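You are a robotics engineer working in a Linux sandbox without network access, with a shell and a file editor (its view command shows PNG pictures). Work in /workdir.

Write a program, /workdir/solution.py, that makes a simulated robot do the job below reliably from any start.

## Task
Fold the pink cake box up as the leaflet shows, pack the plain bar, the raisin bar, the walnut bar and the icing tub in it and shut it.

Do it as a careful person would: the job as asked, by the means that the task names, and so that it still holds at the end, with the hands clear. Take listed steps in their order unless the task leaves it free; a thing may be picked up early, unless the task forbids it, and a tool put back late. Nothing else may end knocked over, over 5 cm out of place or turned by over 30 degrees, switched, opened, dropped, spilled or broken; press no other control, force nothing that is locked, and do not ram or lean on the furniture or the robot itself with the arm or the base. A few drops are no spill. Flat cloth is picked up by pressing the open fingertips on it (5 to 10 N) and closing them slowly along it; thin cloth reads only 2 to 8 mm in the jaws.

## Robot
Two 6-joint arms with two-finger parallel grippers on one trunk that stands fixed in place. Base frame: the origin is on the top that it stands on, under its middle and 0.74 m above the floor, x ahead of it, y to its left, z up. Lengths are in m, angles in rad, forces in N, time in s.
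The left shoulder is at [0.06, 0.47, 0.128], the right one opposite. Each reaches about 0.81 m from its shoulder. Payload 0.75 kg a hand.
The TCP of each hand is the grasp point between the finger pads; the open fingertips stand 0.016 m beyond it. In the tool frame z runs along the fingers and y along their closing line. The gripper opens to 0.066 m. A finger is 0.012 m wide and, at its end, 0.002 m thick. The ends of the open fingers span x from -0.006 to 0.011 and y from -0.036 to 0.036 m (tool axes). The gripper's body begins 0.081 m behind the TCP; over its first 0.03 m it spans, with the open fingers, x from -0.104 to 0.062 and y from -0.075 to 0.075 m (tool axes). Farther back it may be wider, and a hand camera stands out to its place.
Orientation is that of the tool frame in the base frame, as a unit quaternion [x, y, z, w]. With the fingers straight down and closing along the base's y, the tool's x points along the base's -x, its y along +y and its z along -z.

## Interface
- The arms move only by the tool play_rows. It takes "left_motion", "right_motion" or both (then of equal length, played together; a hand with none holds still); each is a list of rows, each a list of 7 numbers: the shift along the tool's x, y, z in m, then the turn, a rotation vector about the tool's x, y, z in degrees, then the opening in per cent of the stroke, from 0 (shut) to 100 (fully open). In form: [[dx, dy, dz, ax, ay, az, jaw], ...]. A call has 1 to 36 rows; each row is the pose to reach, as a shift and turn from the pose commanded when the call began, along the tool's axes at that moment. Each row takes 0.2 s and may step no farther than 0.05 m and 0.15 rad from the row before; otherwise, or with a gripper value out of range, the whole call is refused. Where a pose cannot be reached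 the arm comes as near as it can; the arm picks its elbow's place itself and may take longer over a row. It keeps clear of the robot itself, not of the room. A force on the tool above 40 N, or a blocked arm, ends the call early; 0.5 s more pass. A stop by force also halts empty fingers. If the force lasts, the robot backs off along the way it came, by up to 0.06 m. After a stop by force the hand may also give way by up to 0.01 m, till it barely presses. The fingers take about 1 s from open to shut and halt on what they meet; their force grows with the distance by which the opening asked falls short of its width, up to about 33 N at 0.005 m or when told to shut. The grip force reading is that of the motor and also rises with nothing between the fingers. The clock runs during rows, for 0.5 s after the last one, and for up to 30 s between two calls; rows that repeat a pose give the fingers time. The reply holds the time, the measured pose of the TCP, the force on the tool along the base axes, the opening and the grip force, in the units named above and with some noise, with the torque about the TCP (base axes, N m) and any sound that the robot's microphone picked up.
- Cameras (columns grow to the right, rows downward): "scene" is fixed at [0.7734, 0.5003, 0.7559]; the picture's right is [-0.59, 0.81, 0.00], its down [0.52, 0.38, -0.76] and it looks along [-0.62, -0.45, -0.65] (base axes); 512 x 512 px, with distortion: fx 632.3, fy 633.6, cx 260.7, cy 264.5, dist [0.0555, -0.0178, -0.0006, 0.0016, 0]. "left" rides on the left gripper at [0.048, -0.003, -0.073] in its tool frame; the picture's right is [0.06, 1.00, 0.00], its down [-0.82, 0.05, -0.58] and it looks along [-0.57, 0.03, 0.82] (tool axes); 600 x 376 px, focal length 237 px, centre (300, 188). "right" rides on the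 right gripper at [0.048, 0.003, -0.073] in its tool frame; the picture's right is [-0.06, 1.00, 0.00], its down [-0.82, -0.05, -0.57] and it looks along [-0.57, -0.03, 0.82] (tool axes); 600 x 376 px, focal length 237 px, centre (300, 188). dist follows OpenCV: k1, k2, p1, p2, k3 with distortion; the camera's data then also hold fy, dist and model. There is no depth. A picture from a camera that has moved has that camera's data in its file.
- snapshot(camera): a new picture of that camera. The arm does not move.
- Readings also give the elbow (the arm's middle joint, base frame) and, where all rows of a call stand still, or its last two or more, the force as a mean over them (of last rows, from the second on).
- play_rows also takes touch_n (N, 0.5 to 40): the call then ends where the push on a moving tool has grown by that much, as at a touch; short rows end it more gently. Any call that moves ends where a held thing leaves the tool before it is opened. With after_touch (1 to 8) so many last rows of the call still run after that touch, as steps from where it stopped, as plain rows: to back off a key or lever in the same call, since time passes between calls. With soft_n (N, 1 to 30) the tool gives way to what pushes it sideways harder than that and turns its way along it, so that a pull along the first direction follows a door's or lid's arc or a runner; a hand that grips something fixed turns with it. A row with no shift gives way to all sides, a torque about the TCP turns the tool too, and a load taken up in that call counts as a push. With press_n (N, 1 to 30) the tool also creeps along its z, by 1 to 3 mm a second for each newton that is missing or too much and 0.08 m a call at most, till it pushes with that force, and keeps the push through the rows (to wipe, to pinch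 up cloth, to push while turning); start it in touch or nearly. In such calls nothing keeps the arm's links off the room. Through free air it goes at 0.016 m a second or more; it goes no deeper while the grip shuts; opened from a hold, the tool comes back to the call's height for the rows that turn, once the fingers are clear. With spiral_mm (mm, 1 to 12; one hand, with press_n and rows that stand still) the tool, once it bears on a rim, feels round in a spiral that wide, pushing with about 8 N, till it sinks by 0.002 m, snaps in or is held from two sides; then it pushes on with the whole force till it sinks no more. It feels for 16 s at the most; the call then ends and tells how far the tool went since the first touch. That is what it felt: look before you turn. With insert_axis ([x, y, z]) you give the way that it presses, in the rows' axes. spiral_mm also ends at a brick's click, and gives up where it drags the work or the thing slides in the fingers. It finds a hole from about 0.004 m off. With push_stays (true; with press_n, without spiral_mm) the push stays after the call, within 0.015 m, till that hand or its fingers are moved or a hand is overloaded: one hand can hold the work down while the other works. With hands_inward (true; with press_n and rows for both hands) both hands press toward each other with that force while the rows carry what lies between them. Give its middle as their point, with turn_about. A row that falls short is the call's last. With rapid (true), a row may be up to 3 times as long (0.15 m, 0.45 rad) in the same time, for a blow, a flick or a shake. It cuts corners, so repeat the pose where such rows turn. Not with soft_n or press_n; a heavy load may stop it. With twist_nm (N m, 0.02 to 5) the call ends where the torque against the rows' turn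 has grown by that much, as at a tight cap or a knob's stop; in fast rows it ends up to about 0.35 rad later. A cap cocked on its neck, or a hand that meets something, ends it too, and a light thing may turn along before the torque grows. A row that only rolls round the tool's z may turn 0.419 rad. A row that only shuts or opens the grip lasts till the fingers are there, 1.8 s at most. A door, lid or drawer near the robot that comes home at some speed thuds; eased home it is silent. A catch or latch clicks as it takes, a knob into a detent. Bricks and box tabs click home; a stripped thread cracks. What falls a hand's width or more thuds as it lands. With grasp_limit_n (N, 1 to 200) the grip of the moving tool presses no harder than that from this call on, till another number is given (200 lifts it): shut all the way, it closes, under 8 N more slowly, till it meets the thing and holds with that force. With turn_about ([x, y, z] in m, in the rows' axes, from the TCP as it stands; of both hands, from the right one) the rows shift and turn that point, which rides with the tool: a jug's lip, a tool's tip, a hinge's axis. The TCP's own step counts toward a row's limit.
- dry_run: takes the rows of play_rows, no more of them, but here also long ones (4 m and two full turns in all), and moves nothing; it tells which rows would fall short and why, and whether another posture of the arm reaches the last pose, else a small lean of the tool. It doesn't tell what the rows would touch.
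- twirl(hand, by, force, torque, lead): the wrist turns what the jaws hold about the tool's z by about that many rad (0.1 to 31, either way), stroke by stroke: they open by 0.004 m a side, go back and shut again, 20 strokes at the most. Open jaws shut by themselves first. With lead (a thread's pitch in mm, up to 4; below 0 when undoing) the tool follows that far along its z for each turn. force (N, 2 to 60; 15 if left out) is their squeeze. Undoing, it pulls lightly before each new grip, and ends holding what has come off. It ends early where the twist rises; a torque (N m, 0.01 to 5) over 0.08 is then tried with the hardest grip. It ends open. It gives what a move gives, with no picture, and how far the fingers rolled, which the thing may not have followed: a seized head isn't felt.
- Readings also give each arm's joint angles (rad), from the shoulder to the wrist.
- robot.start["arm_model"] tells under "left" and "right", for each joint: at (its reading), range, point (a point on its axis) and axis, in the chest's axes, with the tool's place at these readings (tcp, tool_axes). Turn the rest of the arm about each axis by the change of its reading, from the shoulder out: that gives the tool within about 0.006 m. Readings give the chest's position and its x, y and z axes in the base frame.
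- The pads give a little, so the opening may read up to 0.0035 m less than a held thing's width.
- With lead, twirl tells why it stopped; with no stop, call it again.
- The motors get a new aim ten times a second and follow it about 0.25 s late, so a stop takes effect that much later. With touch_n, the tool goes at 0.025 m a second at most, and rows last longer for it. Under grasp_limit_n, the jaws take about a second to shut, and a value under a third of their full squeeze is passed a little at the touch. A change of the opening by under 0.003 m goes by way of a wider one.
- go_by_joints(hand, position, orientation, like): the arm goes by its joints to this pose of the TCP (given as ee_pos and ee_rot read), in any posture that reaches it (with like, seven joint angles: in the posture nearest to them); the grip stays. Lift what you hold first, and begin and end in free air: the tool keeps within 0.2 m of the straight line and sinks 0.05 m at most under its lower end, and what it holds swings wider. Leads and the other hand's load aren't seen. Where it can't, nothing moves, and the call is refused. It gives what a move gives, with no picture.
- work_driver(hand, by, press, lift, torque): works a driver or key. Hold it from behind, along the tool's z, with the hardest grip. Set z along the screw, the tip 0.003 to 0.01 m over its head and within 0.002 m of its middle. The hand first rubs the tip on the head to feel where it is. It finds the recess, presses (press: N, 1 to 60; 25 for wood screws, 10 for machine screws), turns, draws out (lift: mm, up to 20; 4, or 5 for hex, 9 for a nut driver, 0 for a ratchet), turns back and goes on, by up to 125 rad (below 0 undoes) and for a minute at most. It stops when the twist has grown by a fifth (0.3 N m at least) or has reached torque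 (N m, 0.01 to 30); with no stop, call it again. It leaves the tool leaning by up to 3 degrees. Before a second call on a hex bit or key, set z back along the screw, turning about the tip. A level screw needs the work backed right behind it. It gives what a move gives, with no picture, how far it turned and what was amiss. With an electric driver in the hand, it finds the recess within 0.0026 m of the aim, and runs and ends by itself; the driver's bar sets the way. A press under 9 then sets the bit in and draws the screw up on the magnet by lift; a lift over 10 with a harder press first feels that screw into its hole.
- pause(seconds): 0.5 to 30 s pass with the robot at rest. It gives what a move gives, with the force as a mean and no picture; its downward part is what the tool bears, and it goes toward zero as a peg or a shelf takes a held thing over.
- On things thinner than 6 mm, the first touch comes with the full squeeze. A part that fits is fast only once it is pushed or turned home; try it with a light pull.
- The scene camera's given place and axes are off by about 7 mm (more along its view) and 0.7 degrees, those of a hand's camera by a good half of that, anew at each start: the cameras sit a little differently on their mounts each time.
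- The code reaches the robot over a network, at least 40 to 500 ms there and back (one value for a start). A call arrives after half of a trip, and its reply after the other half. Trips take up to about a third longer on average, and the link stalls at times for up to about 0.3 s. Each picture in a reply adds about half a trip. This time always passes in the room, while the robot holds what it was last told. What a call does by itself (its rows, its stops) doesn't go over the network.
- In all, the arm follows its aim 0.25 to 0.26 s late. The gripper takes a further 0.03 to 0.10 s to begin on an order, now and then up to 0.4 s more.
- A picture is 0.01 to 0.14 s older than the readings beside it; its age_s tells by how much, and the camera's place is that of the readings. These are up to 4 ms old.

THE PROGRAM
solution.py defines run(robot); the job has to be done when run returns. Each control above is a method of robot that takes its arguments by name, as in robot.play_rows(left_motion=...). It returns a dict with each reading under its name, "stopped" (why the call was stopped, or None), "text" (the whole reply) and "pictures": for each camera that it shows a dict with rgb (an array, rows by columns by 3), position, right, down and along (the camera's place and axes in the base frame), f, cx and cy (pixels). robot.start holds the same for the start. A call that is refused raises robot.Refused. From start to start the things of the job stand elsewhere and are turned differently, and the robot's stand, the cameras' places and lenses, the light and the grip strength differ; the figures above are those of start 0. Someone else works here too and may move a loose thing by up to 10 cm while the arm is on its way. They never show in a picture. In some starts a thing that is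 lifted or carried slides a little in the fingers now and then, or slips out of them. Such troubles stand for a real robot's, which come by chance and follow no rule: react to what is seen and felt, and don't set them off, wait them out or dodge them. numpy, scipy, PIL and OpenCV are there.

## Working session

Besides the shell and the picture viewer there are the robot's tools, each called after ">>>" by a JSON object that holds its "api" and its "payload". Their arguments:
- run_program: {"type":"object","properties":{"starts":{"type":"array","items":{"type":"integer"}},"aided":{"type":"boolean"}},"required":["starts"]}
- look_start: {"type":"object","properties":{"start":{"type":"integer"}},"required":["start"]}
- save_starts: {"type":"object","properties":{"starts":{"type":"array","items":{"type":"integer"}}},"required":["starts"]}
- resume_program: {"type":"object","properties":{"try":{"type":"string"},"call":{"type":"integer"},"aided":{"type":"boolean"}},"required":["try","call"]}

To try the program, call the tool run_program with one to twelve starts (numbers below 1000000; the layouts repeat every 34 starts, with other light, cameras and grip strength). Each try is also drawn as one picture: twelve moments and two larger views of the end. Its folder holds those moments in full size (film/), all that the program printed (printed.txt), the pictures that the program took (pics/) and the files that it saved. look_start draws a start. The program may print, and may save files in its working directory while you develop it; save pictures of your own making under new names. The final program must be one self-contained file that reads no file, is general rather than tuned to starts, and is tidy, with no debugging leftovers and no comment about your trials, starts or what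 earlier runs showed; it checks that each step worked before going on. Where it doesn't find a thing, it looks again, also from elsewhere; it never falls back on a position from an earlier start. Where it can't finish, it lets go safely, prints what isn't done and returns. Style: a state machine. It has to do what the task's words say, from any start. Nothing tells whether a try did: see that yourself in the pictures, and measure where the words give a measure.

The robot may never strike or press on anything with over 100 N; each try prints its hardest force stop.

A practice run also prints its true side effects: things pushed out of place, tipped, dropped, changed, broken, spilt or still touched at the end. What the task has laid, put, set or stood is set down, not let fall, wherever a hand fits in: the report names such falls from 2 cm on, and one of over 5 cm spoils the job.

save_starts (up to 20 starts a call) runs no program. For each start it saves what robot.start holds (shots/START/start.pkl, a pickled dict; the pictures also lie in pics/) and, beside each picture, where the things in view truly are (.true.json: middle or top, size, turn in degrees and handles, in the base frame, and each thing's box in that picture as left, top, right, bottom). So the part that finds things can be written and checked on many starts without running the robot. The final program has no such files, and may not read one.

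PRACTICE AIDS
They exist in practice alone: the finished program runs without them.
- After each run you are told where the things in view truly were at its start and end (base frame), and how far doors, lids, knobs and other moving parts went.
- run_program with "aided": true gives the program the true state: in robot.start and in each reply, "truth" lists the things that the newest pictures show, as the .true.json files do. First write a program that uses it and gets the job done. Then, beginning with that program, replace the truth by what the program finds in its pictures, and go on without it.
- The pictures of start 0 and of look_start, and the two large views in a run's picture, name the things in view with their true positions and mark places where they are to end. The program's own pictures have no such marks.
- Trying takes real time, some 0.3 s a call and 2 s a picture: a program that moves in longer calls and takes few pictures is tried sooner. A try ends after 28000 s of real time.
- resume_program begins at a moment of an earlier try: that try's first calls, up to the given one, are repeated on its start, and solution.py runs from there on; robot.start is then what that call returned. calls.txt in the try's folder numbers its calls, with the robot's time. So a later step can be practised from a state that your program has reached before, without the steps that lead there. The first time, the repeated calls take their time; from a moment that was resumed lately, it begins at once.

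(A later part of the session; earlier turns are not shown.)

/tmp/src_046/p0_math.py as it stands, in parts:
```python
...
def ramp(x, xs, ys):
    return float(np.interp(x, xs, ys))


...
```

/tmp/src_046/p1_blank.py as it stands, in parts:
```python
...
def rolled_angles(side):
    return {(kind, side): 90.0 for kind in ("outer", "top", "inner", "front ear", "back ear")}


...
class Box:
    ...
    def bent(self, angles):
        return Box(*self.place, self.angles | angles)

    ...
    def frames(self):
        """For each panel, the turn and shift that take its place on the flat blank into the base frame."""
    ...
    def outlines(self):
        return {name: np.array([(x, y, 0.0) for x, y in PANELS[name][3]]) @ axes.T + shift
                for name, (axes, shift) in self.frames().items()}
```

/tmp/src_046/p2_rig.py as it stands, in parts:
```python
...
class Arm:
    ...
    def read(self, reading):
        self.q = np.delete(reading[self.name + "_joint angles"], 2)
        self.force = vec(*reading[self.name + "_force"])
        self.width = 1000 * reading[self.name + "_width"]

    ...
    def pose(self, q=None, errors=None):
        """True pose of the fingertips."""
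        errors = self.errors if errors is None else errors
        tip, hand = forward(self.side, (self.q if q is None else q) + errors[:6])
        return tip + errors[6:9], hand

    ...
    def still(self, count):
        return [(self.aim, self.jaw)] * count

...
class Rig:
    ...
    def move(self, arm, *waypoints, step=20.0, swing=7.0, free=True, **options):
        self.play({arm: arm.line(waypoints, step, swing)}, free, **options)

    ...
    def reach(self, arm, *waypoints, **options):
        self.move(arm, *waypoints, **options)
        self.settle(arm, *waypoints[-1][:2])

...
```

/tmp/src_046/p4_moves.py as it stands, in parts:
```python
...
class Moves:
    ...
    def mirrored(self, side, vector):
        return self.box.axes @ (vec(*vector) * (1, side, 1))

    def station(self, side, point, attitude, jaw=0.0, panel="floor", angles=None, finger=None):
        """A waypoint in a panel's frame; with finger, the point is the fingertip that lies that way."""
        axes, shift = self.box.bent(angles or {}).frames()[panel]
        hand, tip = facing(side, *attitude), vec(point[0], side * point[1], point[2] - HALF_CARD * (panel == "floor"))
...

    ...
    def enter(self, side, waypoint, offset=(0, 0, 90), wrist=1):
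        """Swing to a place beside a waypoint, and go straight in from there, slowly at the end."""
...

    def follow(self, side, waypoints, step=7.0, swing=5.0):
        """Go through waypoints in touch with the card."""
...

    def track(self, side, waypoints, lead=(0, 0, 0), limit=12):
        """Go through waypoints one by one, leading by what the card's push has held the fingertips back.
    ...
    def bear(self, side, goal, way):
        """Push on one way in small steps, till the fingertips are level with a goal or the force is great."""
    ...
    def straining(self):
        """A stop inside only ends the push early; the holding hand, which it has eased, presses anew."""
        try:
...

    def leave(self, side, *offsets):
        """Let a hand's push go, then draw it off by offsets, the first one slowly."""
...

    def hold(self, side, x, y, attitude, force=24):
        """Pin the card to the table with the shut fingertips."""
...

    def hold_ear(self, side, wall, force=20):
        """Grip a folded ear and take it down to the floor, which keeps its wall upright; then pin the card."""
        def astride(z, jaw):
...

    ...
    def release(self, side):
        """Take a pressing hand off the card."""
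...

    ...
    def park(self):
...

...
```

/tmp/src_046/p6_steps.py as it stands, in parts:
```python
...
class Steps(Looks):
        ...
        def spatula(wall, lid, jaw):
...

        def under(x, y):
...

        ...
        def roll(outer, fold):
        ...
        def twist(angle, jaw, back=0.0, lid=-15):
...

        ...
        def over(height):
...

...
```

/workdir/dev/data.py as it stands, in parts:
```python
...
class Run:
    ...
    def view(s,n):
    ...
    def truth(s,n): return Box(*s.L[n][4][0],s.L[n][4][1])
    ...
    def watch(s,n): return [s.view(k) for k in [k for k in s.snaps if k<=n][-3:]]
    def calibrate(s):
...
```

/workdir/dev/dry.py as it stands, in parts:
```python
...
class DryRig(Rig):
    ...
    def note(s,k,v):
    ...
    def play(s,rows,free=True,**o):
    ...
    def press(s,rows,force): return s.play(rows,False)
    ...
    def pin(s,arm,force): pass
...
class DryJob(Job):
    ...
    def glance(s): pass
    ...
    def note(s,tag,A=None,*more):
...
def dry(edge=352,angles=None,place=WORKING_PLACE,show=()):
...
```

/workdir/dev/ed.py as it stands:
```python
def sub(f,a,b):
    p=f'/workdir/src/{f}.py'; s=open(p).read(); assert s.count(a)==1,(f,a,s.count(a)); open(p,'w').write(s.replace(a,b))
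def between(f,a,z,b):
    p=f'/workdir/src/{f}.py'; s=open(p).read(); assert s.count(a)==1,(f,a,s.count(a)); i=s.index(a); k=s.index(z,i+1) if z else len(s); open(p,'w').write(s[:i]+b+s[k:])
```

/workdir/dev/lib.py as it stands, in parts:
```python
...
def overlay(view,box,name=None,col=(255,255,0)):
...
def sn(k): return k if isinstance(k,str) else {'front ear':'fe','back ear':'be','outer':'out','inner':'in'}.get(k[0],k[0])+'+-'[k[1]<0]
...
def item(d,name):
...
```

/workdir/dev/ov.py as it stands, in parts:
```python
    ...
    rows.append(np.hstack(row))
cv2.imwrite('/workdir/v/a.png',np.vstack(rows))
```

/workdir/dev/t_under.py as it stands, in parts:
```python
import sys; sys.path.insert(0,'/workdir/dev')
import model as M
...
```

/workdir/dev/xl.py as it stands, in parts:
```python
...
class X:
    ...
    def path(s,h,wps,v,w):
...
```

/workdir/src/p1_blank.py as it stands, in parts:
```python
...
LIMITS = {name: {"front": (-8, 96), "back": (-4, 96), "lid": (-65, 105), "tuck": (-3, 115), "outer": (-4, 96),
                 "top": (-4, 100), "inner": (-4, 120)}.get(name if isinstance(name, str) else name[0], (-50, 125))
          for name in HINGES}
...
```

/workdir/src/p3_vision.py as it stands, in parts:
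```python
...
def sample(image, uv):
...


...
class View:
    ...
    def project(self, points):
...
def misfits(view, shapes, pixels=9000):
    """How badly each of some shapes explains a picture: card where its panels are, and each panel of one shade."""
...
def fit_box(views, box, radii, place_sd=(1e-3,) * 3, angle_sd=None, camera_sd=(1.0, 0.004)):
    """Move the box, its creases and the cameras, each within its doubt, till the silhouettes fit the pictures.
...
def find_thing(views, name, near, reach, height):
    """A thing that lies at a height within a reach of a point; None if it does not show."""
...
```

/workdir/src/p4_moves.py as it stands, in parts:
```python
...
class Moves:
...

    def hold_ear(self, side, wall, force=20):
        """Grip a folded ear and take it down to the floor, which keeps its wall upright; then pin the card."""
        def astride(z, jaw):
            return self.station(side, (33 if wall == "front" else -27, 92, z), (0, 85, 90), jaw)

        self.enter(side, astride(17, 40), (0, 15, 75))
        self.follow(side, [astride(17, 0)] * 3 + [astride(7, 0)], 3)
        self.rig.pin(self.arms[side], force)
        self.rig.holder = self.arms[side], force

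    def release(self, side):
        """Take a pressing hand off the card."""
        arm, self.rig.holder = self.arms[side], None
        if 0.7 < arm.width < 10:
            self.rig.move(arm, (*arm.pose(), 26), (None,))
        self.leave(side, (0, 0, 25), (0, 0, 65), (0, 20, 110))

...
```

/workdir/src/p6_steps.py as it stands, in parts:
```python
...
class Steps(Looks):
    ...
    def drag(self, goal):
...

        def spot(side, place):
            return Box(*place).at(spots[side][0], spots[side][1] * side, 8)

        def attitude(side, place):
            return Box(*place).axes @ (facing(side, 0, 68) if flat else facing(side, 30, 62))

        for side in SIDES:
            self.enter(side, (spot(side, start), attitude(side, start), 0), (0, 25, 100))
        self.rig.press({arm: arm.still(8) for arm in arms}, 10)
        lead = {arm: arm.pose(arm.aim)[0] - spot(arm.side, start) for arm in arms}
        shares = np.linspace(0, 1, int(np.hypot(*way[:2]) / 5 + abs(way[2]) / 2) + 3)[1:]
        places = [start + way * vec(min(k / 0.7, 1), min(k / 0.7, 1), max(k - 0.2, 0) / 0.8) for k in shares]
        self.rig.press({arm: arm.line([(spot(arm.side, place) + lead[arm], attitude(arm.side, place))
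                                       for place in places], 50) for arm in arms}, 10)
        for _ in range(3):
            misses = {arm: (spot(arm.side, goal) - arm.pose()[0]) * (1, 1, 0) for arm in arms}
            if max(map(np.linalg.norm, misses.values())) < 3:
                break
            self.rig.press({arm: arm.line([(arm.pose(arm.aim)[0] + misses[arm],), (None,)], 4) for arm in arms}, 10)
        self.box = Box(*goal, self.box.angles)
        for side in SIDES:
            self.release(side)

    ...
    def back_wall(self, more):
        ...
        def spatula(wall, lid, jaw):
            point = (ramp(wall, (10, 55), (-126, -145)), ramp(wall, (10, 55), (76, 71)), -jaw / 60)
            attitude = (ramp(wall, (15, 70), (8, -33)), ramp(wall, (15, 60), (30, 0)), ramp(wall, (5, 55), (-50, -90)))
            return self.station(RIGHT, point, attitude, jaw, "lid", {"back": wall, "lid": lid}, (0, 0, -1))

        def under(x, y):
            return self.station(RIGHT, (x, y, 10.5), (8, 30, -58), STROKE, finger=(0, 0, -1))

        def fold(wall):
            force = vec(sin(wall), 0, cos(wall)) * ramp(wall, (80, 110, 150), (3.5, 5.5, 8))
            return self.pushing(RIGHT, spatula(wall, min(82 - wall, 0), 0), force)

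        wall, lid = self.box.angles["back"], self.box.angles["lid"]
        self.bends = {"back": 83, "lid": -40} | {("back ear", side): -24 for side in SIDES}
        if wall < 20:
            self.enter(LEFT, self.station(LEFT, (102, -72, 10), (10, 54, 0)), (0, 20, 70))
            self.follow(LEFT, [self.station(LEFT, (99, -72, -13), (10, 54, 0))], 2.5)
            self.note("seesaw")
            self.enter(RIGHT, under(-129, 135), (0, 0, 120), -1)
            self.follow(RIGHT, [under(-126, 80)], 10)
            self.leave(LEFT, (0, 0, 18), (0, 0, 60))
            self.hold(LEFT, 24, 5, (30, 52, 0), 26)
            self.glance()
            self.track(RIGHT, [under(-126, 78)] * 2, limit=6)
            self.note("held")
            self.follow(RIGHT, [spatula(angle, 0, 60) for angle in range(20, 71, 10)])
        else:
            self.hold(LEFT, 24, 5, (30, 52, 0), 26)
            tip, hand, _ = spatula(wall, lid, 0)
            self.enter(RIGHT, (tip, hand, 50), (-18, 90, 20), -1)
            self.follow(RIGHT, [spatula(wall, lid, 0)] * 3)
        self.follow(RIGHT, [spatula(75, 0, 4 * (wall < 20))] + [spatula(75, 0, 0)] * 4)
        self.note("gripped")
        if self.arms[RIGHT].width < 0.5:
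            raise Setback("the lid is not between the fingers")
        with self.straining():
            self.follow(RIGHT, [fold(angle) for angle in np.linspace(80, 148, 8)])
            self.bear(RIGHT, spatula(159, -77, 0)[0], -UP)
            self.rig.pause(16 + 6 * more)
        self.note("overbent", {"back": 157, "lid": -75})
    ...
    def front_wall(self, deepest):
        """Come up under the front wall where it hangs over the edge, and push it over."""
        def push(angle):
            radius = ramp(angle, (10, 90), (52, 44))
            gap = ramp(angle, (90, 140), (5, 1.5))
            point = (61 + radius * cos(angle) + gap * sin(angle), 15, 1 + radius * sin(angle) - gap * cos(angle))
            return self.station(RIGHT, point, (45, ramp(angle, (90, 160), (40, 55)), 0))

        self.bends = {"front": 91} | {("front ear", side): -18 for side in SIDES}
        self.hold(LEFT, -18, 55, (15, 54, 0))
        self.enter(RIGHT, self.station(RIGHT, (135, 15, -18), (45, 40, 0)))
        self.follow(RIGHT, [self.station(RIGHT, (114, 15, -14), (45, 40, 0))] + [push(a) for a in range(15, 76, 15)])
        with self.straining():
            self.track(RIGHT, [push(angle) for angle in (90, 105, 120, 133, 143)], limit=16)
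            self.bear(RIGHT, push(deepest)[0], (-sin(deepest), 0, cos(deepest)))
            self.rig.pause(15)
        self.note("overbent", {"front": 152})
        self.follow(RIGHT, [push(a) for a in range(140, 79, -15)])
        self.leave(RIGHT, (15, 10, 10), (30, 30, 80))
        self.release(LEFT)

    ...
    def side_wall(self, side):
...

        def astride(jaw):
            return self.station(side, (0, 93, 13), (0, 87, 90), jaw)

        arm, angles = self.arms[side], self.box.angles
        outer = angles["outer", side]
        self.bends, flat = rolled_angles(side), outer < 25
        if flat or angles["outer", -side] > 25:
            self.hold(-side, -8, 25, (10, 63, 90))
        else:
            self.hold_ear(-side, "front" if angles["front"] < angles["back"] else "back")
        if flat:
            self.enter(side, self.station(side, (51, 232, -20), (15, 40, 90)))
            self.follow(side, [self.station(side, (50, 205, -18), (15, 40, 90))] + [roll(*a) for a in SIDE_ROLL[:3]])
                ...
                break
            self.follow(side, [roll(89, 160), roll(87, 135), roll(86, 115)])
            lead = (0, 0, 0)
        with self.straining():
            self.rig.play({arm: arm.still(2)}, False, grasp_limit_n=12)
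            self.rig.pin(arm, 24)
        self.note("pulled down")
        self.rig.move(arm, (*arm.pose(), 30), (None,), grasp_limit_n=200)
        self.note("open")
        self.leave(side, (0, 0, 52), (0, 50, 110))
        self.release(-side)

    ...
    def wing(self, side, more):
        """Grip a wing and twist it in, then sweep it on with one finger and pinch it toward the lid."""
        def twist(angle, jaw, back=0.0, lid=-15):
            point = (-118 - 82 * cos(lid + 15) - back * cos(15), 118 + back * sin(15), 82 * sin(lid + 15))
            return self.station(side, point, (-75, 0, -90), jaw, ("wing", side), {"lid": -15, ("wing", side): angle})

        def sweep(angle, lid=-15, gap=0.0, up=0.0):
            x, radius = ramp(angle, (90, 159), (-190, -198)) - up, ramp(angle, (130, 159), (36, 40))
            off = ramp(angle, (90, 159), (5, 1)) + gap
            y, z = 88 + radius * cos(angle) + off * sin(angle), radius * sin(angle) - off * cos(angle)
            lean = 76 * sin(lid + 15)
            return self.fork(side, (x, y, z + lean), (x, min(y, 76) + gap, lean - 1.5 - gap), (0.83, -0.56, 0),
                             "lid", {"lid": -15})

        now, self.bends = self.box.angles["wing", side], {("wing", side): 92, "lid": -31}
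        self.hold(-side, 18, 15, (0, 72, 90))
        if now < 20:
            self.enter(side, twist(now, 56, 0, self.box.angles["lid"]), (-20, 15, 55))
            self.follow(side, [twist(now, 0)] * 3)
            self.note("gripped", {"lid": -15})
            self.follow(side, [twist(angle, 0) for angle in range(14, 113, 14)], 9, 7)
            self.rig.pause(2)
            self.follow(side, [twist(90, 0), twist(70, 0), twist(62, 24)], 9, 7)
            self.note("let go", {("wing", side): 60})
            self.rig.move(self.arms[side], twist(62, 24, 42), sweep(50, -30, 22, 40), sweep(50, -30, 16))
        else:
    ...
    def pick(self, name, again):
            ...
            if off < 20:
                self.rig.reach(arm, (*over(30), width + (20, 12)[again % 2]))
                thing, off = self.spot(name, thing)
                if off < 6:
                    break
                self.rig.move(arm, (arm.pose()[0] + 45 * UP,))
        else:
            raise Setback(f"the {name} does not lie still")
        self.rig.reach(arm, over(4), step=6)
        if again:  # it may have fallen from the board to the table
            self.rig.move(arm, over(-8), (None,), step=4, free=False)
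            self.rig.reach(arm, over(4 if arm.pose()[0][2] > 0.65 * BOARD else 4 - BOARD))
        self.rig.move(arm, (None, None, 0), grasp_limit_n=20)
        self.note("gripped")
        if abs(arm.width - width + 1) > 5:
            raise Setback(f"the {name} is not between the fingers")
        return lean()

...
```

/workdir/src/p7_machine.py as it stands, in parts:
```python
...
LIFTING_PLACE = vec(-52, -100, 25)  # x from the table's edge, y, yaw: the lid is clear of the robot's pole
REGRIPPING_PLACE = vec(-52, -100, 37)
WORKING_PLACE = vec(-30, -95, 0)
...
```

```bash
cd /workdir; export OMP_NUM_THREADS=1 OPENBLAS_NUM_THREADS=1; python - <<'E'
import sys; sys.path.insert(0,'/workdir/dev')
from ed import *
sub('p6_steps','''0), (0, 25, 100))
        self.rig.press({arm: arm.still(8) for arm in arms}, 10)
''','''0), (0, 25, 100))
            self.rig.pin(self.arms[side], 10)
''')
sub('p6_steps','''point = (ramp(wall, (10, 55), (-126, -145)), ramp(wall, (10, 55), (76, 71)), -jaw / 60)''','''point = (ramp(wall, (10, 55), (-131, -145)), ramp(wall, (10, 55), (77, 71)), -jaw / 60)''')
sub('p6_steps','''(x, y, 10.5), (8, 30, -58), STROKE''','''(x, y, 9.5), (10, 28.5, -52), STROKE''')
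between('p6_steps','''            self.enter(LEFT, self.station(LEFT, (102, -72, 10), (10, 54, 0)), (0, 20, 70))''','''        self.follow(RIGHT, [spatula(75, 0, 4 *''','''            tipping = self.station(LEFT, (99, -72, -13), (10, 54, 0))
            self.enter(LEFT, self.station(LEFT, (102, -72, 10), (10, 54, 0)), (0, 20, 70))
            self.follow(LEFT, [tipping], 2.5)
            self.bear(LEFT, tipping[0] + UP, -UP)
            self.note("seesaw")
            self.enter(RIGHT, under(-133, 135), (0, 0, 120), -1)
            self.follow(RIGHT, [under(-131, 78)], 10)
            self.note("under")
            self.leave(LEFT, (0, 0, 18), (0, 0, 60))
            self.hold(LEFT, 24, 5, (30, 52, 0), 26)
            self.glance()
            self.note("held")
            self.follow(RIGHT, [spatula(angle, 0, 60) for angle in range(20, 71, 10)])
        else:
            self.hold(LEFT, 24, 5, (30, 52, 0), 26)
            tip, hand, _ = spatula(wall, lid, 0)
            aside = self.mirrored(RIGHT, (sin(wall + lid), 0, cos(wall + lid))) * np.clip(self.box.angles["wing", RIGHT] / 3, -8, 8)
            self.enter(RIGHT, (tip + aside, hand, STROKE), (-18, 90, 20), -1)
            self.follow(RIGHT, [spatula(wall, lid, 0)] * 3)
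''')
sub('p6_steps','''        def astride(jaw):
            return self.station(side, (0, 93, 13), (0, 87, 90), jaw)

        arm, angles = self.arms[side], self.box.angles
        outer = angles["outer", side]
        self.bends, flat = rolled_angles(side), outer < 25
        if flat or angles["outer", -side] > 25:
            self.hold(-side, -8, 25, (10, 63, 90))
        else:
            self.hold_ear(-side, "front" if angles["front"] < angles["back"] else "back")
        if flat:
''','''        def astride(z, jaw):
            return self.station(side, (0, 93, z), (0, 87, 90), jaw)

        arm, outer, self.bends = self.arms[side], self.box.angles["outer", side], rolled_angles(side)
        self.hold(-side, -8, 25, (10, 63, 90))
        if outer < 25:
''')
between('p6_steps','''        for _ in range(3):
            lead = self.track(side, [roll(*stage) for stage in ((86, 115)''','''        self.note("open")
        self.leave(side, (0, 0, 52)''','''        for rise in (2, 3, 4):  # the fingers rise as they pinch, which lifts the tabs over the floor
            self.track(side, [roll(*stage) for stage in ((86, 115), (87, 130), (88, 145), (89, 160))], lead)
            with self.straining():
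                self.follow(side, [astride(13, 14)] + [astride(13 + rise * k, 0) for k in range(5)])
            self.note("pinched", {("outer", side): 90, ("top", side): 75, ("inner", side): 105})
            if arm.width < 8.5:
                with self.straining():
                    self.rig.play({arm: arm.still(2)}, False, grasp_limit_n=12)
                    self.rig.pin(arm, 24)
                self.note("pulled down")
                self.rig.move(arm, (*arm.pose(), 30), (None,), grasp_limit_n=200)
                break
            self.follow(side, [roll(89, 160), roll(87, 135), roll(86, 115)])
            lead = (0, 0, 0)
''')
between('p4_moves','''    def hold_ear(''','''    def release(''','')
sub('p4_moves','''        arm, self.rig.holder = self.arms[side], None
        if 0.7 < arm.width < 10:
            self.rig.move(arm, (*arm.pose(), 26), (None,))
''','''        self.rig.holder = None
''')
sub('p1_blank','''"top": (-4, 100), "inner": (-4, 120)}.get(name if isinstance(name, str) else name[0], (-50, 125))''','''"top": (-4, 100), "inner": (-4, 120), "wing": (-90, 125)}.get(name if isinstance(name, str) else name[0], (-50, 125))''')
E
cat > /tmp/t.py <<'E'
import sys; sys.path.insert(0,'/workdir/dev')
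from dry import *
DryRig.holder=None
for edge in (300,358):
    print('EDGE',edge)
    j=dry(edge,None,LIFTING_PLACE)
    def do(f,*a): f(*a); j.note(f.__name__.upper())
    do(j.back_wall,0)
    for w in(-50,30):
        j=dry(edge,{'back':56,'lid':-24,('wing',-1):w},REGRIPPING_PLACE); do(j.back_wall,0)
tray={'back':86,'front':90,'lid':-40}|rolled_angles(1)|rolled_angles(-1)
for side in SIDES:
  for w in(-85,-55):
    j=dry(350); j.box=Box(*PACKING_PLACE,tray|{('wing',side):w}); j.park(); j.qs=True
    try: do(j.wing,side,0)
    except Setback as e: print(side,w,e)
E
python /tmp/t.py | cut -c1-260
```

```text
EDGE 300
seesaw  
under  r.sing=0@4 r.SELF=10@5 r.rail/table=12@6
held  
gripped  
overbent  
BACK_WALL  r.rail/wing-=7@15 r.f-/wing-=9@16 l.rail/lid=1@17 l.rail/wing+=2@17 l.rail/tuck=6@17
gripped  r.sing=0@3 r.SELF=-16@4 r.rail/table=3@4 r.f+/wing-=1@4
overbent  
BACK_WALL  r.f-/wing-=0@10 l.rail/lid=1@11 l.rail/wing+=2@11 l.rail/tuck=6@11
gripped  r.sing=1@3 r.SELF=-9@4 r.rail/table=10@5 r.rail/wing-=12@6
overbent  
BACK_WALL  r.rail/wing-=12@9 l.rail/lid=1@11 l.rail/wing+=2@11 l.rail/tuck=6@11
EDGE 358
seesaw  l.q1=12@3
under  r.sing=2@4 r.rail/table=12@5
held  l.q1=12@7
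gripped  
overbent  
BACK_WALL  r.rail/wing-=7@14 r.f-/wing-=9@15 l.rail/lid=1@16 l.rail/wing+=2@16 l.rail/tuck=6@16
gripped  r.sing=1@3 r.rail/table=3@4 r.f+/wing-=1@4
overbent  
BACK_WALL  r.q4=11@10 r.f-/wing-=0@10 l.rail/lid=1@11 l.rail/wing+=2@11 l.rail/tuck=6@11
gripped  r.sing=2@3 r.rail/table=10@5 r.rail/wing-=12@6
overbent  
BACK_WALL  r.q4=11@10 r.rail/wing-=11@9 l.rail/lid=1@11 l.rail/wing+=2@11 l.rail/tuck=6@11
gripped r[-35, 76, 106] l[12, 42, 56] r.f+/pole=11@4 r.rail/pole=-19@5 r.motor/pole=11@5 r.f+/tuck=0@5 r.f+/lid=0@5 r.f-/lid=0@5 r.f-/tuck=4@5 r.f-/wing-=0@5 r.cam/tuck=8@5 r.rail/tuck=7@5
let go r[-4, 68, -76] l[12, 42, 56] r.rail/tuck=9@7
pinched r[-24, 30, 5] l[12, 42, 56] r.f+/wing-=10@9 r.rail/tuck=8@18
WING r[-42, 58, 48] l[10, 58, 59] 
gripped r[-35, 67, 77] l[12, 42, 56] r.rail/pole=7@5 r.f+/tuck=0@5 r.f+/lid=7@5
let go r[-4, 68, -76] l[12, 42, 56] r.rail/tuck=9@7
pinched r[-24, 30, 5] l[12, 42, 56] r.f+/wing-=10@9 r.rail/tuck=8@18
WING r[-42, 58, 48] l[10, 58, 59] 
gripped r[12, 42, 56] l[-35, 76, 106] l.f-/pole=8@4 l.rail/pole=-19@4 l.motor/pole=7@5 l.fore/pole=12@5 l.f-/tuck=0@5 l.f+/lid=0@5 l.f+/tuck=4@5 l.f+/wing+=0@5 l.f-/lid=0@5 l.rail/tuck=7@5 l.cam/tuck=8@5
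let go r[12, 42, 56] l[-4, 68, -76] l.rail/pole=11@7 l.rail/tuck=9@7
pinched r[12, 42, 56] l[-24, 30, 5] l.f-/wing+=10@9 l.rail/tuck=8@18
WING r[10, 58, 58] l[-42, 57, 48] 
gripped r[12, 42, 56] l[-35, 67, 77] l.rail/pole=3@5 l.f-/tuck=0@5 l.f-/lid=8@5
let go r[12, 42, 56] l[-4, 68, -76] l.rail/tuck=9@7
pinched r[12, 42, 56] l[-24, 30, 5] l.f-/wing+=10@9 l.rail/tuck=8@18
WING r[10, 58, 58] l[-42, 57, 48] 
```

```bash
cd /workdir; export OMP_NUM_THREADS=1 OPENBLAS_NUM_THREADS=1; python - <<'E'
import sys; sys.path.insert(0,'/workdir/dev')
from ed import *
sub('p6_steps','(-18, 90, 20), -1)','(-15, 76, 17), -1)')
sub('p7_machine','REGRIPPING_PLACE = vec(-52, -100, 37)','REGRIPPING_PLACE = vec(-45, -88, 37)')
sub('p6_steps','''        def twist(angle, jaw, back=0.0, lid=-15):
            point = (-118 - 82 * cos(lid + 15) - back * cos(15), 118 + back * sin(15), 82 * sin(lid + 15))
            return self.station(side, point, (-75, 0, -90), jaw, ("wing", side), {"lid": -15, ("wing", side): angle})
''','''        def twist(angle, jaw, back=0.0, lid=-15):
            point = (-200 - back * cos(15), 118 + back * sin(15), 0)
            leaning, upright = (self.station(side, point, (-75, 0, -90), jaw, ("wing", side),
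                                             {"lid": tilt, ("wing", side): angle}) for tilt in (lid, -15))
            return leaning[0], *upright[1:]
''')
sub('p6_steps','''        now, self.bends = self.box.angles["wing", side], {("wing", side): 92, "lid": -31}''','''        now, self.bends = max(self.box.angles["wing", side], -42), {("wing", side): 92, "lid": -31}''')
sub('p6_steps','''self.enter(side, twist(now, 56, 0, self.box.angles["lid"]), (-20, 15, 55))''','''self.enter(side, twist(now, 56 if now > -42 else STROKE, 0, self.box.angles["lid"]), (-20, 15, 55))''')
sub('p6_steps','''        if again:  # it may have fallen from the board to the table
            self.rig.move(arm, over(-8), (None,), step=4, free=False)
            self.rig.reach(arm, over(4 if arm.pose()[0][2] > 0.65 * BOARD else 4 - BOARD))
''','')
E
python /tmp/t.py | cut -c1-260 | grep -v -E "^(overbent|held|seesaw)"; cat > dev/t_height.py <<'E'
import sys; sys.path.insert(0,'/workdir/dev')
from data import *
for name in sys.argv[1:]:
    R=Run(name); txt=open(R.dir+'/out.txt').read(); out=[]
    for m in re.finditer(r'\[(\d+)\] (spot|seek) \[ *([-\d.]+) +([-\d.]+) +([-\d.]+)',txt):
        n=int(m[1]); near=vec(float(m[3]),float(m[4]),10); item=re.search(r'pack the (\w+ \w+)',txt[m.end():])[1]; v=R.view(n)
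        s=[find_thing([v],item,near,20,h) for h in(0,10,20)]
        if m[2]=='spot': out.append(f"{item[:3]}{v.place[2]:.0f}:"+'/'.join(f'{100*t.score:.0f}' if t else '-' for t in s))
    print(name,' '.join(out))
E
time python dev/t_height.py 046_start{0,2,3,5,7,10,19,23,24}
```

```text
EDGE 300
under  r.sing=0@4 r.SELF=10@5 r.rail/table=12@6
gripped  
BACK_WALL  r.rail/wing-=7@15 r.f-/wing-=9@16 l.rail/lid=1@17 l.rail/wing+=2@17 l.rail/tuck=6@17
gripped  r.sing=1@3 r.SELF=-5@4 r.rail/table=3@4 r.f+/wing-=1@4
BACK_WALL  r.f-/wing-=0@10 l.rail/lid=1@11 l.rail/wing+=2@11 l.rail/tuck=6@11
gripped  r.sing=2@3 r.SELF=2@4 r.rail/table=10@5 r.rail/wing-=12@6
BACK_WALL  r.rail/wing-=12@9 l.rail/lid=1@11 l.rail/wing+=2@11 l.rail/tuck=6@11
EDGE 358
under  r.sing=2@4 r.rail/table=12@5
gripped  
BACK_WALL  r.rail/wing-=7@14 r.f-/wing-=9@15 l.rail/lid=1@16 l.rail/wing+=2@16 l.rail/tuck=6@16
gripped  r.sing=2@3 r.rail/table=3@4 r.f+/wing-=1@4
BACK_WALL  r.f-/wing-=0@10 l.rail/lid=1@11 l.rail/wing+=2@11 l.rail/tuck=6@11
gripped  r.sing=2@3 r.rail/table=10@5 r.rail/wing-=12@6
BACK_WALL  r.rail/wing-=11@9 l.rail/lid=1@11 l.rail/wing+=2@11 l.rail/tuck=6@11
gripped r[-34, 63, 62] l[12, 42, 56] r.f+/tuck=8@5 r.f+/wing-=0@5
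let go r[-4, 68, -76] l[12, 42, 56] r.rail/tuck=9@7
pinched r[-24, 30, 5] l[12, 42, 56] r.f+/wing-=10@9 r.rail/tuck=8@18
WING r[-42, 58, 48] l[10, 58, 59] 
gripped r[-34, 63, 62] l[12, 42, 56] r.f+/tuck=8@5
let go r[-4, 68, -76] l[12, 42, 56] r.rail/tuck=9@7
pinched r[-24, 30, 5] l[12, 42, 56] r.f+/wing-=10@9 r.rail/tuck=8@18
WING r[-42, 58, 48] l[10, 58, 59] 
gripped r[12, 42, 56] l[-34, 63, 62] l.f-/tuck=8@5 l.f-/wing+=0@5
let go r[12, 42, 56] l[-4, 68, -76] l.rail/tuck=9@7
pinched r[12, 42, 56] l[-24, 30, 5] l.f-/wing+=10@9 l.rail/tuck=8@18
WING r[10, 58, 58] l[-42, 57, 48] 
gripped r[12, 42, 56] l[-34, 63, 62] l.f-/tuck=8@5
let go r[12, 42, 56] l[-4, 68, -76] l.rail/tuck=9@7
pinched r[12, 42, 56] l[-24, 30, 5] l.f-/wing+=10@9 l.rail/tuck=8@18
WING r[10, 58, 58] l[-42, 57, 48] 
046_start0 pla177:86/88/77 pla132:82/86/70 rai179:80/81/64 rai134:78/78/56 rai175:79/80/62 rai132:70/72/53 wal175:82/81/65 wal132:78/77/58 ici177:85/87/71 ici132:83/88/66
046_start2 pla170:90/95/84 pla126:86/93/75 rai171:72/71/57 rai128:72/69/51 wal171:80/80/64 wal129:79/79/57 ici169:83/80/64 ici131:82/82/58
046_start3 pla170:86/92/85 pla125:80/88/76 rai172:69/68/57 rai124:58/59/44 wal169:74/76/64 wal127:70/74/55 ici171:83/87/71 ici126:81/85/61
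046_start5 pla174:87/91/80 pla129:83/88/70 rai171:79/79/63 rai132:79/78/56 wal177:81/83/68 wal172:82/83/66 wal128:78/79/57 wal172:81/82/65 wal131:80/80/59 wal174:81/81/65 wal129:79/79/58 ici171:84/87/72 ici129:80/88/66
046_start7 pla178:87/92/84 pla132:83/90/78 rai176:76/77/62 rai132:76/77/55 wal175:80/82/67 wal131:80/82/59 ici176:84/85/69 ici131:81/87/63
046_start10 pla166:85/91/84 pla123:81/88/77 rai168:78/78/61 rai123:77/76/53 wal166:81/82/65 wal124:81/79/55 ici171:84/85/69 ici124:82/85/60
046_start19 pla172:87/93/83 pla128:85/91/74 rai171:75/77/62 rai127:71/73/52 wal172:79/82/68 wal128:49/45/40 wal171:80/82/67 wal126:75/79/57 ici173:82/85/69 ici127:79/85/62
046_start23 pla168:88/91/83 pla127:83/89/76 rai170:77/74/58 rai127:76/73/53 wal169:81/81/64 wal127:80/79/56 ici173:85/83/66 ici129:82/84/61
046_start24 pla178:87/91/80 pla132:86/90/73 rai173:76/77/61 rai131:72/73/52 wal172:81/82/65 wal130:76/78/57 ici174:83/82/66 ici130:81/82/60
real	0m54.873s
user	0m55.335s
sys	0m1.474s
```

```bash
cd /workdir; export OMP_NUM_THREADS=1 OPENBLAS_NUM_THREADS=1; python - <<'E'
import sys; sys.path.insert(0,'/workdir/dev')
from ed import *
sub('p7_machine','REGRIPPING_PLACE = vec(-45, -88, 37)','REGRIPPING_PLACE = vec(-40, -84, 40)')
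sub('p6_steps','''        self.rig.reach(arm, over(4), step=6)
''','''        self.rig.reach(arm, over(4 if again < 2 else 1.5), step=6)  # it may have fallen from the board to the table
''')
E
python /tmp/t.py | cut -c1-260 | grep -E "^gripped  |^BACK|^overb"; ls runs/046_start8/state*; ls runs/046_start29/state* | head -8;  ls runs/046_start3/state* | head -8
```

```text
gripped  
overbent  
BACK_WALL  r.rail/wing-=7@15 r.f-/wing-=9@16 l.rail/lid=1@17 l.rail/wing+=2@17 l.rail/tuck=6@17
gripped  r.sing=1@3 r.rail/table=3@4 r.f+/wing-=1@4
overbent  
BACK_WALL  r.f-/wing-=0@10 l.rail/lid=1@11 l.rail/wing+=2@11 l.rail/tuck=6@11
gripped  r.sing=0@3 r.rail/table=10@5 r.rail/wing-=12@6
overbent  
BACK_WALL  r.rail/wing-=11@9 l.rail/lid=1@11 l.rail/wing+=2@11 l.rail/tuck=6@11
gripped  
overbent  
BACK_WALL  r.rail/wing-=7@14 r.f-/wing-=9@15 l.rail/lid=1@16 l.rail/wing+=2@16 l.rail/tuck=6@16
gripped  r.sing=1@3 r.rail/table=3@4 r.f+/wing-=1@4
overbent  
BACK_WALL  r.q4=10@10 r.f-/wing-=0@10 l.rail/lid=1@11 l.rail/wing+=2@11 l.rail/tuck=6@11
gripped  r.sing=1@3 r.rail/table=10@5 r.rail/wing-=12@6
overbent  
BACK_WALL  r.q4=10@10 r.rail/wing-=11@9 l.rail/lid=1@11 l.rail/wing+=2@11 l.rail/tuck=6@11
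runs/046_start8/state112.pkl
runs/046_start8/state129.pkl
runs/046_start8/state159.pkl
runs/046_start8/state200.pkl
runs/046_start8/state243.pkl
runs/046_start8/state289.pkl
runs/046_start8/state331.pkl
runs/046_start8/state37.pkl
runs/046_start8/state373.pkl
runs/046_start8/state416.pkl
runs/046_start8/state437.pkl
runs/046_start8/state457.pkl
runs/046_start8/state488.pkl
runs/046_start8/state534.pkl
runs/046_start8/state581.pkl
runs/046_start8/state59.pkl
runs/046_start8/state604.pkl
runs/046_start8/state657.pkl
runs/046_start8/state74.pkl
runs/046_start29/state132.pkl
runs/046_start29/state149.pkl
runs/046_start29/state178.pkl
runs/046_start29/state198.pkl
runs/046_start29/state212.pkl
runs/046_start29/state240.pkl
runs/046_start29/state283.pkl
runs/046_start29/state323.pkl
runs/046_start3/state112.pkl
runs/046_start3/state142.pkl
runs/046_start3/state162.pkl
runs/046_start3/state180.pkl
runs/046_start3/state207.pkl
runs/046_start3/state250.pkl
runs/046_start3/state293.pkl
runs/046_start3/state320.pkl
```

```bash
cd /workdir; for s in 3 5 23; do grep -E -A1 "== fold the (right|left) ears" runs/046_start$s/out.txt | grep -v "^--" | cut -c1-170; grep -E "STOP" runs/046_start$s/out.txt | cut -c1-100; done; grep -E -h -A1 "== (fold the (right|left) wing|crease|shut)" runs/046_start{0,2,3,5,7,10,19,23,24}/out.txt | grep -v "^--" | sed -E 's/ (top|out|in|be|fe)[+-]=[0-9]+//g' | cut -c1-150 | paste - - | awk '{$1=$1};1' | grep -E "crease|shut"
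```

```text
== fold the right ears 1 t=652 [250]  box[321. -88.   3.] fe-=88 be+=-30 fe+=-11 front=87 be-=88 back=83 wing-=-25 lid=-40
   seen [-1.1 -1.5 -0.7] fe-=77/88
== fold the left ears 1 t=744 [293]  box[321. -88.   6.] fe-=87 be+=88 fe+=89 be-=88 wing-=-24 lid=-42
   seen [-1.2 -1.4 -0.2] fe-=74/87
== fold the right ears 2 t=810 [320]  box[318. -91.   4.] fe-=90 be+=88 fe+=88 front=84 be-=88 back=82 wing-=-24 lid=-43
   seen [-1.3 -1.4  0. ] fe-=76/90
  STOP[82] stopped in row 5 (left hand): the force on the tool passed its limit at 43 N (the reading
  STOP[279] stopped in row 1 (left hand): the held thing left the tool; the commanded pose is now th
  STOP[311] stopped in row 1 (left hand): the force on the tool passed its limit at 40 N (the readin
== fold the right ears 1 t=574 [207]  box[314. -96.   0.] fe-=91 be-=-27 back=82 front=83 wing-=7 lid=-40 be+=-29 fe+=-13
   seen [0.1 0.7 0.1] fe-=63/91
== fold the right ears 2 t=676 [249]  box[316. -99.   0.] fe-=92 be-=88 back=83 front=88 wing-=8 lid=-44 be+=-30 fe+=-13
   seen [-0.2  0.3  0.2] fe-=79/92
== fold the left ears 1 t=779 [295]  box[320. -99.  -1.] fe-=92 be-=88 back=83 wing-=5 lid=-38 be+=83 fe+=90 wing+=-4
   seen [ 0.   1.2 -0.3] 
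  STOP[198] stopped in row 1 (left hand): the force on the tool passed its limit at 40 N (the readin
  STOP[239] stopped in row 1 (right hand): the held thing left the tool; the commanded pose is now t
  STOP[317] stopped in row 2 (right hand): the held thing left the tool; the commanded pose is now t
  STOP[536] stopped in row 5 (left hand): the force on the tool passed its limit at 51 N (the readin
  STOP[554] stopped in row 5 (left hand): the force on the tool passed its limit at 41 N (the readin
== fold the right ears 1 t=436 [180]  box[323. -94.  -1.] fe+=-13 front=87 be+=-31 back=83 fe-=87 be-=88 wing-=11 lid=-47
   seen [-0.3 -0.4  0.4] fe-=74/87
== fold the right ears 2 t=492 [206]  box[321. -96.  -3.] fe+=-13 front=87 be+=-31 back=83 fe-=90 be-=87 wing-=11 lid=-47
   seen [-0.7 -0.9  0.2] fe-=77/90
== fold the left ears 1 t=574 [246]  box[322. -97.  -1.] fe+=88 be+=85 fe-=90 be-=87 wing-=11 lid=-43
   seen [0.3 0.6 0. ] fe-=76/90
  STOP[232] stopped in row 1 (left hand): the held thing left the tool; the commanded pose is now th
== crease the tuck 1 t=1230 [534] box[239. -3. -1.] back=87 wing-=89 lid=12 tuck=50 wing+=92 seen [-2. 0.3 0.2]
== shut the lid 1 t=1311 [572] box[238. -4. -4.] wing-=89 front=88 lid=93 tuck=86 wing+=92 seen [-1.4 -0.3 0.8]
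== crease the tuck 1 t=1198 [531] box[246. -3. 0.] back=86 wing-=92 lid=13 tuck=48 wing+=92 seen [-0.7 0.1 0.2] wing-=86/92
== shut the lid 1 t=1280 [569] box[247. -5. -4.] front=88 wing-=91 lid=94 tuck=85 wing+=92 seen [-0.7 -0.6 0.7] wing-=76/91
== crease the tuck 1 t=1501 [613] box[242. 2. 0.] back=86 wing-=93 lid=15 wing+=91 tuck=48 seen [-0.4 1. -0. ] wing-=87/93
== shut the lid 1 t=1587 [654] box[245. 1. -4.] front=86 wing-=92 lid=93 wing+=91 tuck=85 seen [-0.3 0.6 -0.1] wing-=87/92 tuck=91/85
== crease the tuck 1 t=1641 [641] box[253. 2. -2.] back=88 wing-=92 lid=14 tuck=50 wing+=91 seen [-0.6 1.7 0.1]
== shut the lid 1 t=1736 [681] box[255. 2. -6.] back=88 front=87 wing-=92 lid=92 tuck=87 wing+=91 seen [-0.8 0.1 -0.1] wing+=78/91
== crease the tuck 1 t=1222 [543] box[245. 0. -2.] back=87 wing+=91 lid=14 wing-=92 tuck=47 seen [0.2 0.2 0.2]
== shut the lid 1 t=1301 [581] box[248. -1. -5.] front=88 wing+=91 lid=94 wing-=92 tuck=85 seen [ 0.5 -0.5 0.1] tuck=96/85
== crease the tuck 1 t=1207 [504] box[240. 7. -4.] back=87 wing-=93 lid=14 wing+=93 tuck=48 seen [ 1. -0.3 0.7] wing+=85/93
== shut the lid 1 t=1290 [540] box[242. 5. -6.] front=86 wing-=93 lid=94 wing+=93 tuck=85 seen [ 0.1 -0.6 0.4] wing+=76/93 tuck=91/85
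== crease the tuck 1 t=1396 [620] box[243. 5. -1.] back=86 wing-=93 lid=13 wing+=92 tuck=49 seen [-1.8 -0.4 -0.2]
== shut the lid 1 t=1474 [658] box[244. 3. -6.] front=88 wing-=93 lid=94 wing+=92 tuck=85 seen [-1.3 -0.7 0. ] tuck=91/85 wing+=76/92 wing-=79/93
== crease the tuck 1 t=1163 [516] box[248. 3. 0.] back=88 wing-=92 lid=15 tuck=49 wing+=92 seen [0.3 0.7 0.1]
== shut the lid 1 t=1239 [554] box[249. 2. -3.] front=87 wing-=92 lid=92 tuck=87 wing+=92 seen [ 1. -0.6 -0.1]
== crease the tuck 1 t=1643 [622] box[247. -1. -1.] back=87 lid=16 wing-=91 wing+=94 tuck=49 seen [-2.9 0.3 -0.1] wing+=88/94
== shut the lid 1 t=1740 [663] box[250. -1. -3.] front=88 lid=94 wing-=91 wing+=93 tuck=85 seen [-2.9 -1. -0.2] wing+=88/93
```

```bash
cd /workdir; export OMP_NUM_THREADS=1 OPENBLAS_NUM_THREADS=1; cat dev/ov.py; cat > /tmp/t.py <<'E'
import sys; sys.path.insert(0,'/workdir/dev')
from data import *
ims=[]
for name,n in(('046_start23',246),('046_start5',207)):
    R=Run(name); R.calibrate(); V=R.watch(n); T=R.truth(n); T=fit_box(V,T,(6,4,3),(4,4,2))[0]
    row=[]
    for v in V:
        im=overlay(v,T); c=v.project(T.at(30,-60,30)).astype(int)*2; raw=cv2.resize(np.ascontiguousarray(v.rgb[...,::-1]),None,fx=2,fy=2,interpolation=cv2.INTER_CUBIC)
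        cut=lambda a: cv2.resize(np.pad(a,((200,200),(200,200),(0,0)))[c[1]+100:c[1]+300,c[0]+100:c[0]+300],(300,300),interpolation=cv2.INTER_CUBIC)
        row+= [cut(raw)]
        ang=np.arange(60,106,5.); print(v.name,(lambda m:m-m.min())(misfits(v,[T.bent({('front ear',-1):a}).outlines() for a in ang])).round())
        if v.name!='scene': row+=[cut(im)]
    ims.append(np.hstack(row))
cv2.imwrite('/workdir/v/a.png',np.vstack(ims))
E
python /tmp/t.py
```

```text
from data import *
# ov.py RUN n [est]  overlays of truth (yellow) and estimate (green), cropped
rows=[]; res={(r[0],r[2]):r for r in pickle.load(open('/tmp/obs.pkl','rb'))} if os.path.exists('/tmp/obs.pkl') else {}
def dots(im,v,box,col,k,lo):
    for n,(a,t) in box.frames().items():
        P=RIMS[n][0][::2]@a.T+t; P=P[(P-v.place)@v.axes[:,2]>15]
        for u in (v.project(P)-lo+.5)*k-.5: cv2.circle(im,tuple(np.round(u*8).astype(int)),9,col,-1,cv2.LINE_AA,3)
for arg in sys.argv[1:]:
    name,n,*mode=arg.split(':'); n=int(n); R=Run(name); R.calibrate(); T=R.truth(n); row=[]
    for v in R.watch(n):
        U=np.vstack([v.polygon(P) for P in T.outlines().values()]); lo=np.clip(U.min(0)-8,0,None).astype(int); hi=np.minimum(U.max(0)+8,v.card.shape[::-1]).astype(int)
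        k=600/max(hi-lo); src=np.ascontiguousarray(v.rgb[...,::-1])
        if 'm' in mode: src=(np.dstack([v.bare*120,v.card*0+v.bare*120,v.card*200])+src*.3).clip(0,255).astype(np.uint8)
        im=cv2.resize(src[lo[1]:hi[1],lo[0]:hi[0]],None,fx=k,fy=k,interpolation=cv2.INTER_CUBIC)
        if 'e' in mode: r=res[name,n]; dots(im,v,Box(*r[6],r[7]),(0,255,0),k,lo)
        elif 'n' not in mode: dots(im,v,T,(255,255,0),k,lo)
        c=np.zeros((600,600,3),np.uint8); c[:min(600,im.shape[0]),:min(600,im.shape[1])]=im[:600,:600]; row.append(c)
    rows.append(np.hstack(row))
cv2.imwrite('/workdir/v/a.png',np.vstack(rows))
right [157.  59.   0.   0.  34. 133. 181. 267. 270. 256.]
left [106. 102.  99.  91.  72.  49.   9.   0.   9.  26.]
scene [ 76.  35.  12.   0.   7.  28.  47.  97. 148. 189.]
right [ 43.  18.   0.  25.  62.  95. 101. 118. 118. 112.]
left [125. 123. 111.  97.  83.  41.  26.  12.   0.   6.]
scene [ 97.  68.  29.   1.   1.   3.   0.  56. 127. 198.]
```

View /workdir/v/a.png

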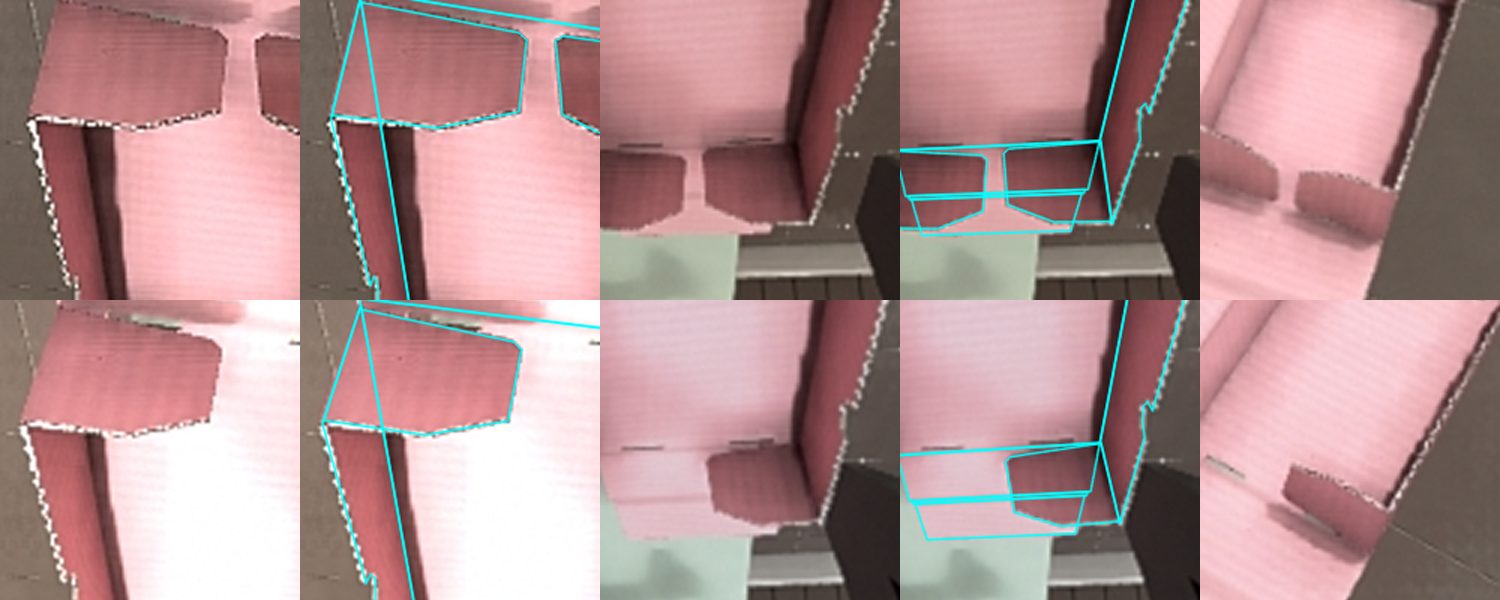

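```bash
cd /workdir; export OMP_NUM_THREADS=1 OPENBLAS_NUM_THREADS=1; cat dev/t_obs.py; cat > dev/t_trace.py <<'E'
import sys; sys.path.insert(0,'/workdir/dev')
from data import *
def sharp(v):
    g=np.log(v.light); return np.minimum(np.hypot(cv2.Sobel(g,-1,1,0),cv2.Sobel(g,-1,0,1))/8,0.08)*v.clear
def score(V,S,box,h,a):
    axes,shift=box.bent({h:a}).frames()[h]; P=RIMS[h][0]; P=P[(np.abs(P[:,1])>108)&(np.abs(P[:,0])>80)]@axes.T+shift
    return sum(sample(s,v.project(P)).mean() for v,s in zip(V,S))
rng=np.random.default_rng(0)
for name in sys.argv[1:]:
    R=Run(name); R.calibrate(); out=[]
    for task,n in R.steps:
        if 'ears' not in task: continue
        V=R.watch(n); T=R.truth(n); B=fit_box(V,T,(6,4,3),(4,4,2))[0]; S=[sharp(v) for v in V]
        B=B.bent({'front':B.angles['front']+3,'back':B.angles['back']+rng.normal()*2})
        for h in HINGES:
            if 'ear' in h[0] and T.angles[h]>20:
                A=np.arange(40,121,2.); sc=np.array([score(V,S,B,h,a) for a in A]); k=sc.argmax(); out.append(f"{sn(h)}{T.angles[h]:.0f}:{A[k]-T.angles[h]:+.0f}({sc[k]/sc[np.abs(A-A[k])>10].max():.1f})")
    print(name,' '.join(out))
E
python dev/t_trace.py 046_start{0,2,3,5,7,8,10,19,23,24,29}
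```

```text
from data import *
from multiprocessing import Pool
cv2.setNumThreads(1)
def expect(task,b,edge):
    s=LEFT if 'left' in task else RIGHT
    if 'line the box' in task: return Box(*((LIFTING_PLACE if 'back' in task else WORKING_PLACE)+(edge,0,0)),b.angles)
    if 'slide' in task: return Box(*PACKING_PLACE,b.angles)
    if 'back wall' in task: return b.bent({'back':84,'lid':-40,('back ear',1):-28,('back ear',-1):-24})
    if 'front wall' in task: return b.bent({'front':90,('front ear',1):-20,('front ear',-1):-20})
    if 'ears' in task: return b.bent({('front ear',s):87,('back ear',s):87})
    if 'roll' in task: return b.bent(rolled_angles(s))
    if 'wing' in task: return b.bent({('wing',s):91,'lid':-31})
    if 'crease' in task: return b.bent({'lid':17,'tuck':46})
    if 'shut' in task: return b.bent({'lid':92,'tuck':88})
    return b
def one(name):
    R=Run(name); R.calibrate(); b=R.truth(R.first); out=[]; seen=Counter()
    for task,n in R.steps:
        seen[task]+=1
        if seen[task]>3: continue
        T=R.truth(n); t0=time.process_time(); V=R.watch(n); e=read_box(V,b,expect(task,b,R.L[n][7][3])); dt=time.process_time()-t0
        out.append((name,task,n,e.place-T.place,{k:(e.angles[k],T.angles[k]) for k in R.fresh(n)},dt,e.place,e.angles)); b=e
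    return out
def report(res,lim=6,pl=3.5):
    E={}
    for name,task,n,dp,A,dt,_,_ in res:
        bad={sn(k):f'{a:.0f}/{t:.0f}' for k,(a,t) in A.items() if abs(a-t)>(lim if sn(k)[:2] not in('to','in') else 22)}
        if bad or np.abs(dp*(1,1,2.5)).max()>pl: print(name[-7:],n,task[-18:],dp,bad)
        for k,(a,t) in A.items(): E.setdefault(sn(k).rstrip('+-')+('^' if t>60 else ''),[]).append(a-t)
    P=np.array([r[3] for r in res]); print('place mean',P.mean(0),'sd',P.std(0),'time',np.mean([r[5] for r in res]))
    print(' '.join(f'{k}:{np.median(v):.1f}±{1.48*np.median(np.abs(v-np.median(v))):.1f}' for k,v in sorted(E.items())))
if __name__=='__main__':
    names=[os.path.basename(p) for a in sys.argv[1:] for p in sorted(glob.glob('/workdir/runs/'+a))]
    res=sum(Pool(2).map(one,names,1),[]); pickle.dump(res,open('/tmp/obs.pkl','wb')); report(res)
046_start0 fe-89:+1(1.5) be-87:+1(2.4) fe-89:+1(1.5) be-87:+1(2.5) fe+88:+2(1.5) be+86:+2(1.3)
046_start2 fe-88:+2(1.6) be-86:+0(1.6) fe-88:-0(1.7) be-86:+0(1.7) fe+90:+2(1.6) be+86:+2(2.0)
046_start3 fe-88:+2(1.6) be-88:+2(2.3) fe-87:+3(1.7) be-88:+0(2.1) fe+89:+1(1.9) be+88:+2(2.0) fe-90:+2(1.6) be-88:+0(2.0) fe+88:+2(1.7) be+88:+2(2.1)
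046_start5 fe-91:+3(1.8) fe-92:+2(1.8) be-88:+2(2.2) fe-92:+2(1.7) be-88:+2(2.0) fe+90:+0(1.9) be+83:+1(2.0)
046_start7 fe-88:+2(1.5) be-86:+2(2.1) fe-88:+2(1.4) be-86:+2(2.2) fe+89:+3(1.5) be+88:+0(2.0)
046_start8 fe-88:+2(1.6) be-86:+2(1.4) fe-88:+0(1.7) be-86:+2(1.6) fe+87:+1(1.3) be+87:+3(2.0)
046_start10 fe-88:-0(1.5) be-84:+2(2.0) fe-88:-0(1.6) be-84:-0(2.2) fe+88:+2(1.5) be+86:+2(1.3)
046_start19 fe-88:+2(1.5) be-88:+0(1.6) fe-88:+2(1.6) be-88:+0(1.5) fe+88:+2(1.5) be+85:+1(1.9)
046_start23 fe-87:+3(1.4) be-88:+2(2.0) fe-90:+4(1.4) be-87:+3(2.1) fe-90:+4(1.4) be-87:+1(2.2) fe+88:+2(1.5) be+85:+1(2.0)
046_start24 fe-89:+3(1.2) be-87:+1(1.9) fe-89:+3(1.2) be-87:+3(2.0) fe+91:+1(1.7) be+89:+1(1.8)
046_start29 fe-88:+0(1.7) be-86:-0(1.9) fe-88:+0(1.7) be-86:-0(2.1) fe+88:+2(1.4) be+88:+2(1.8)
```

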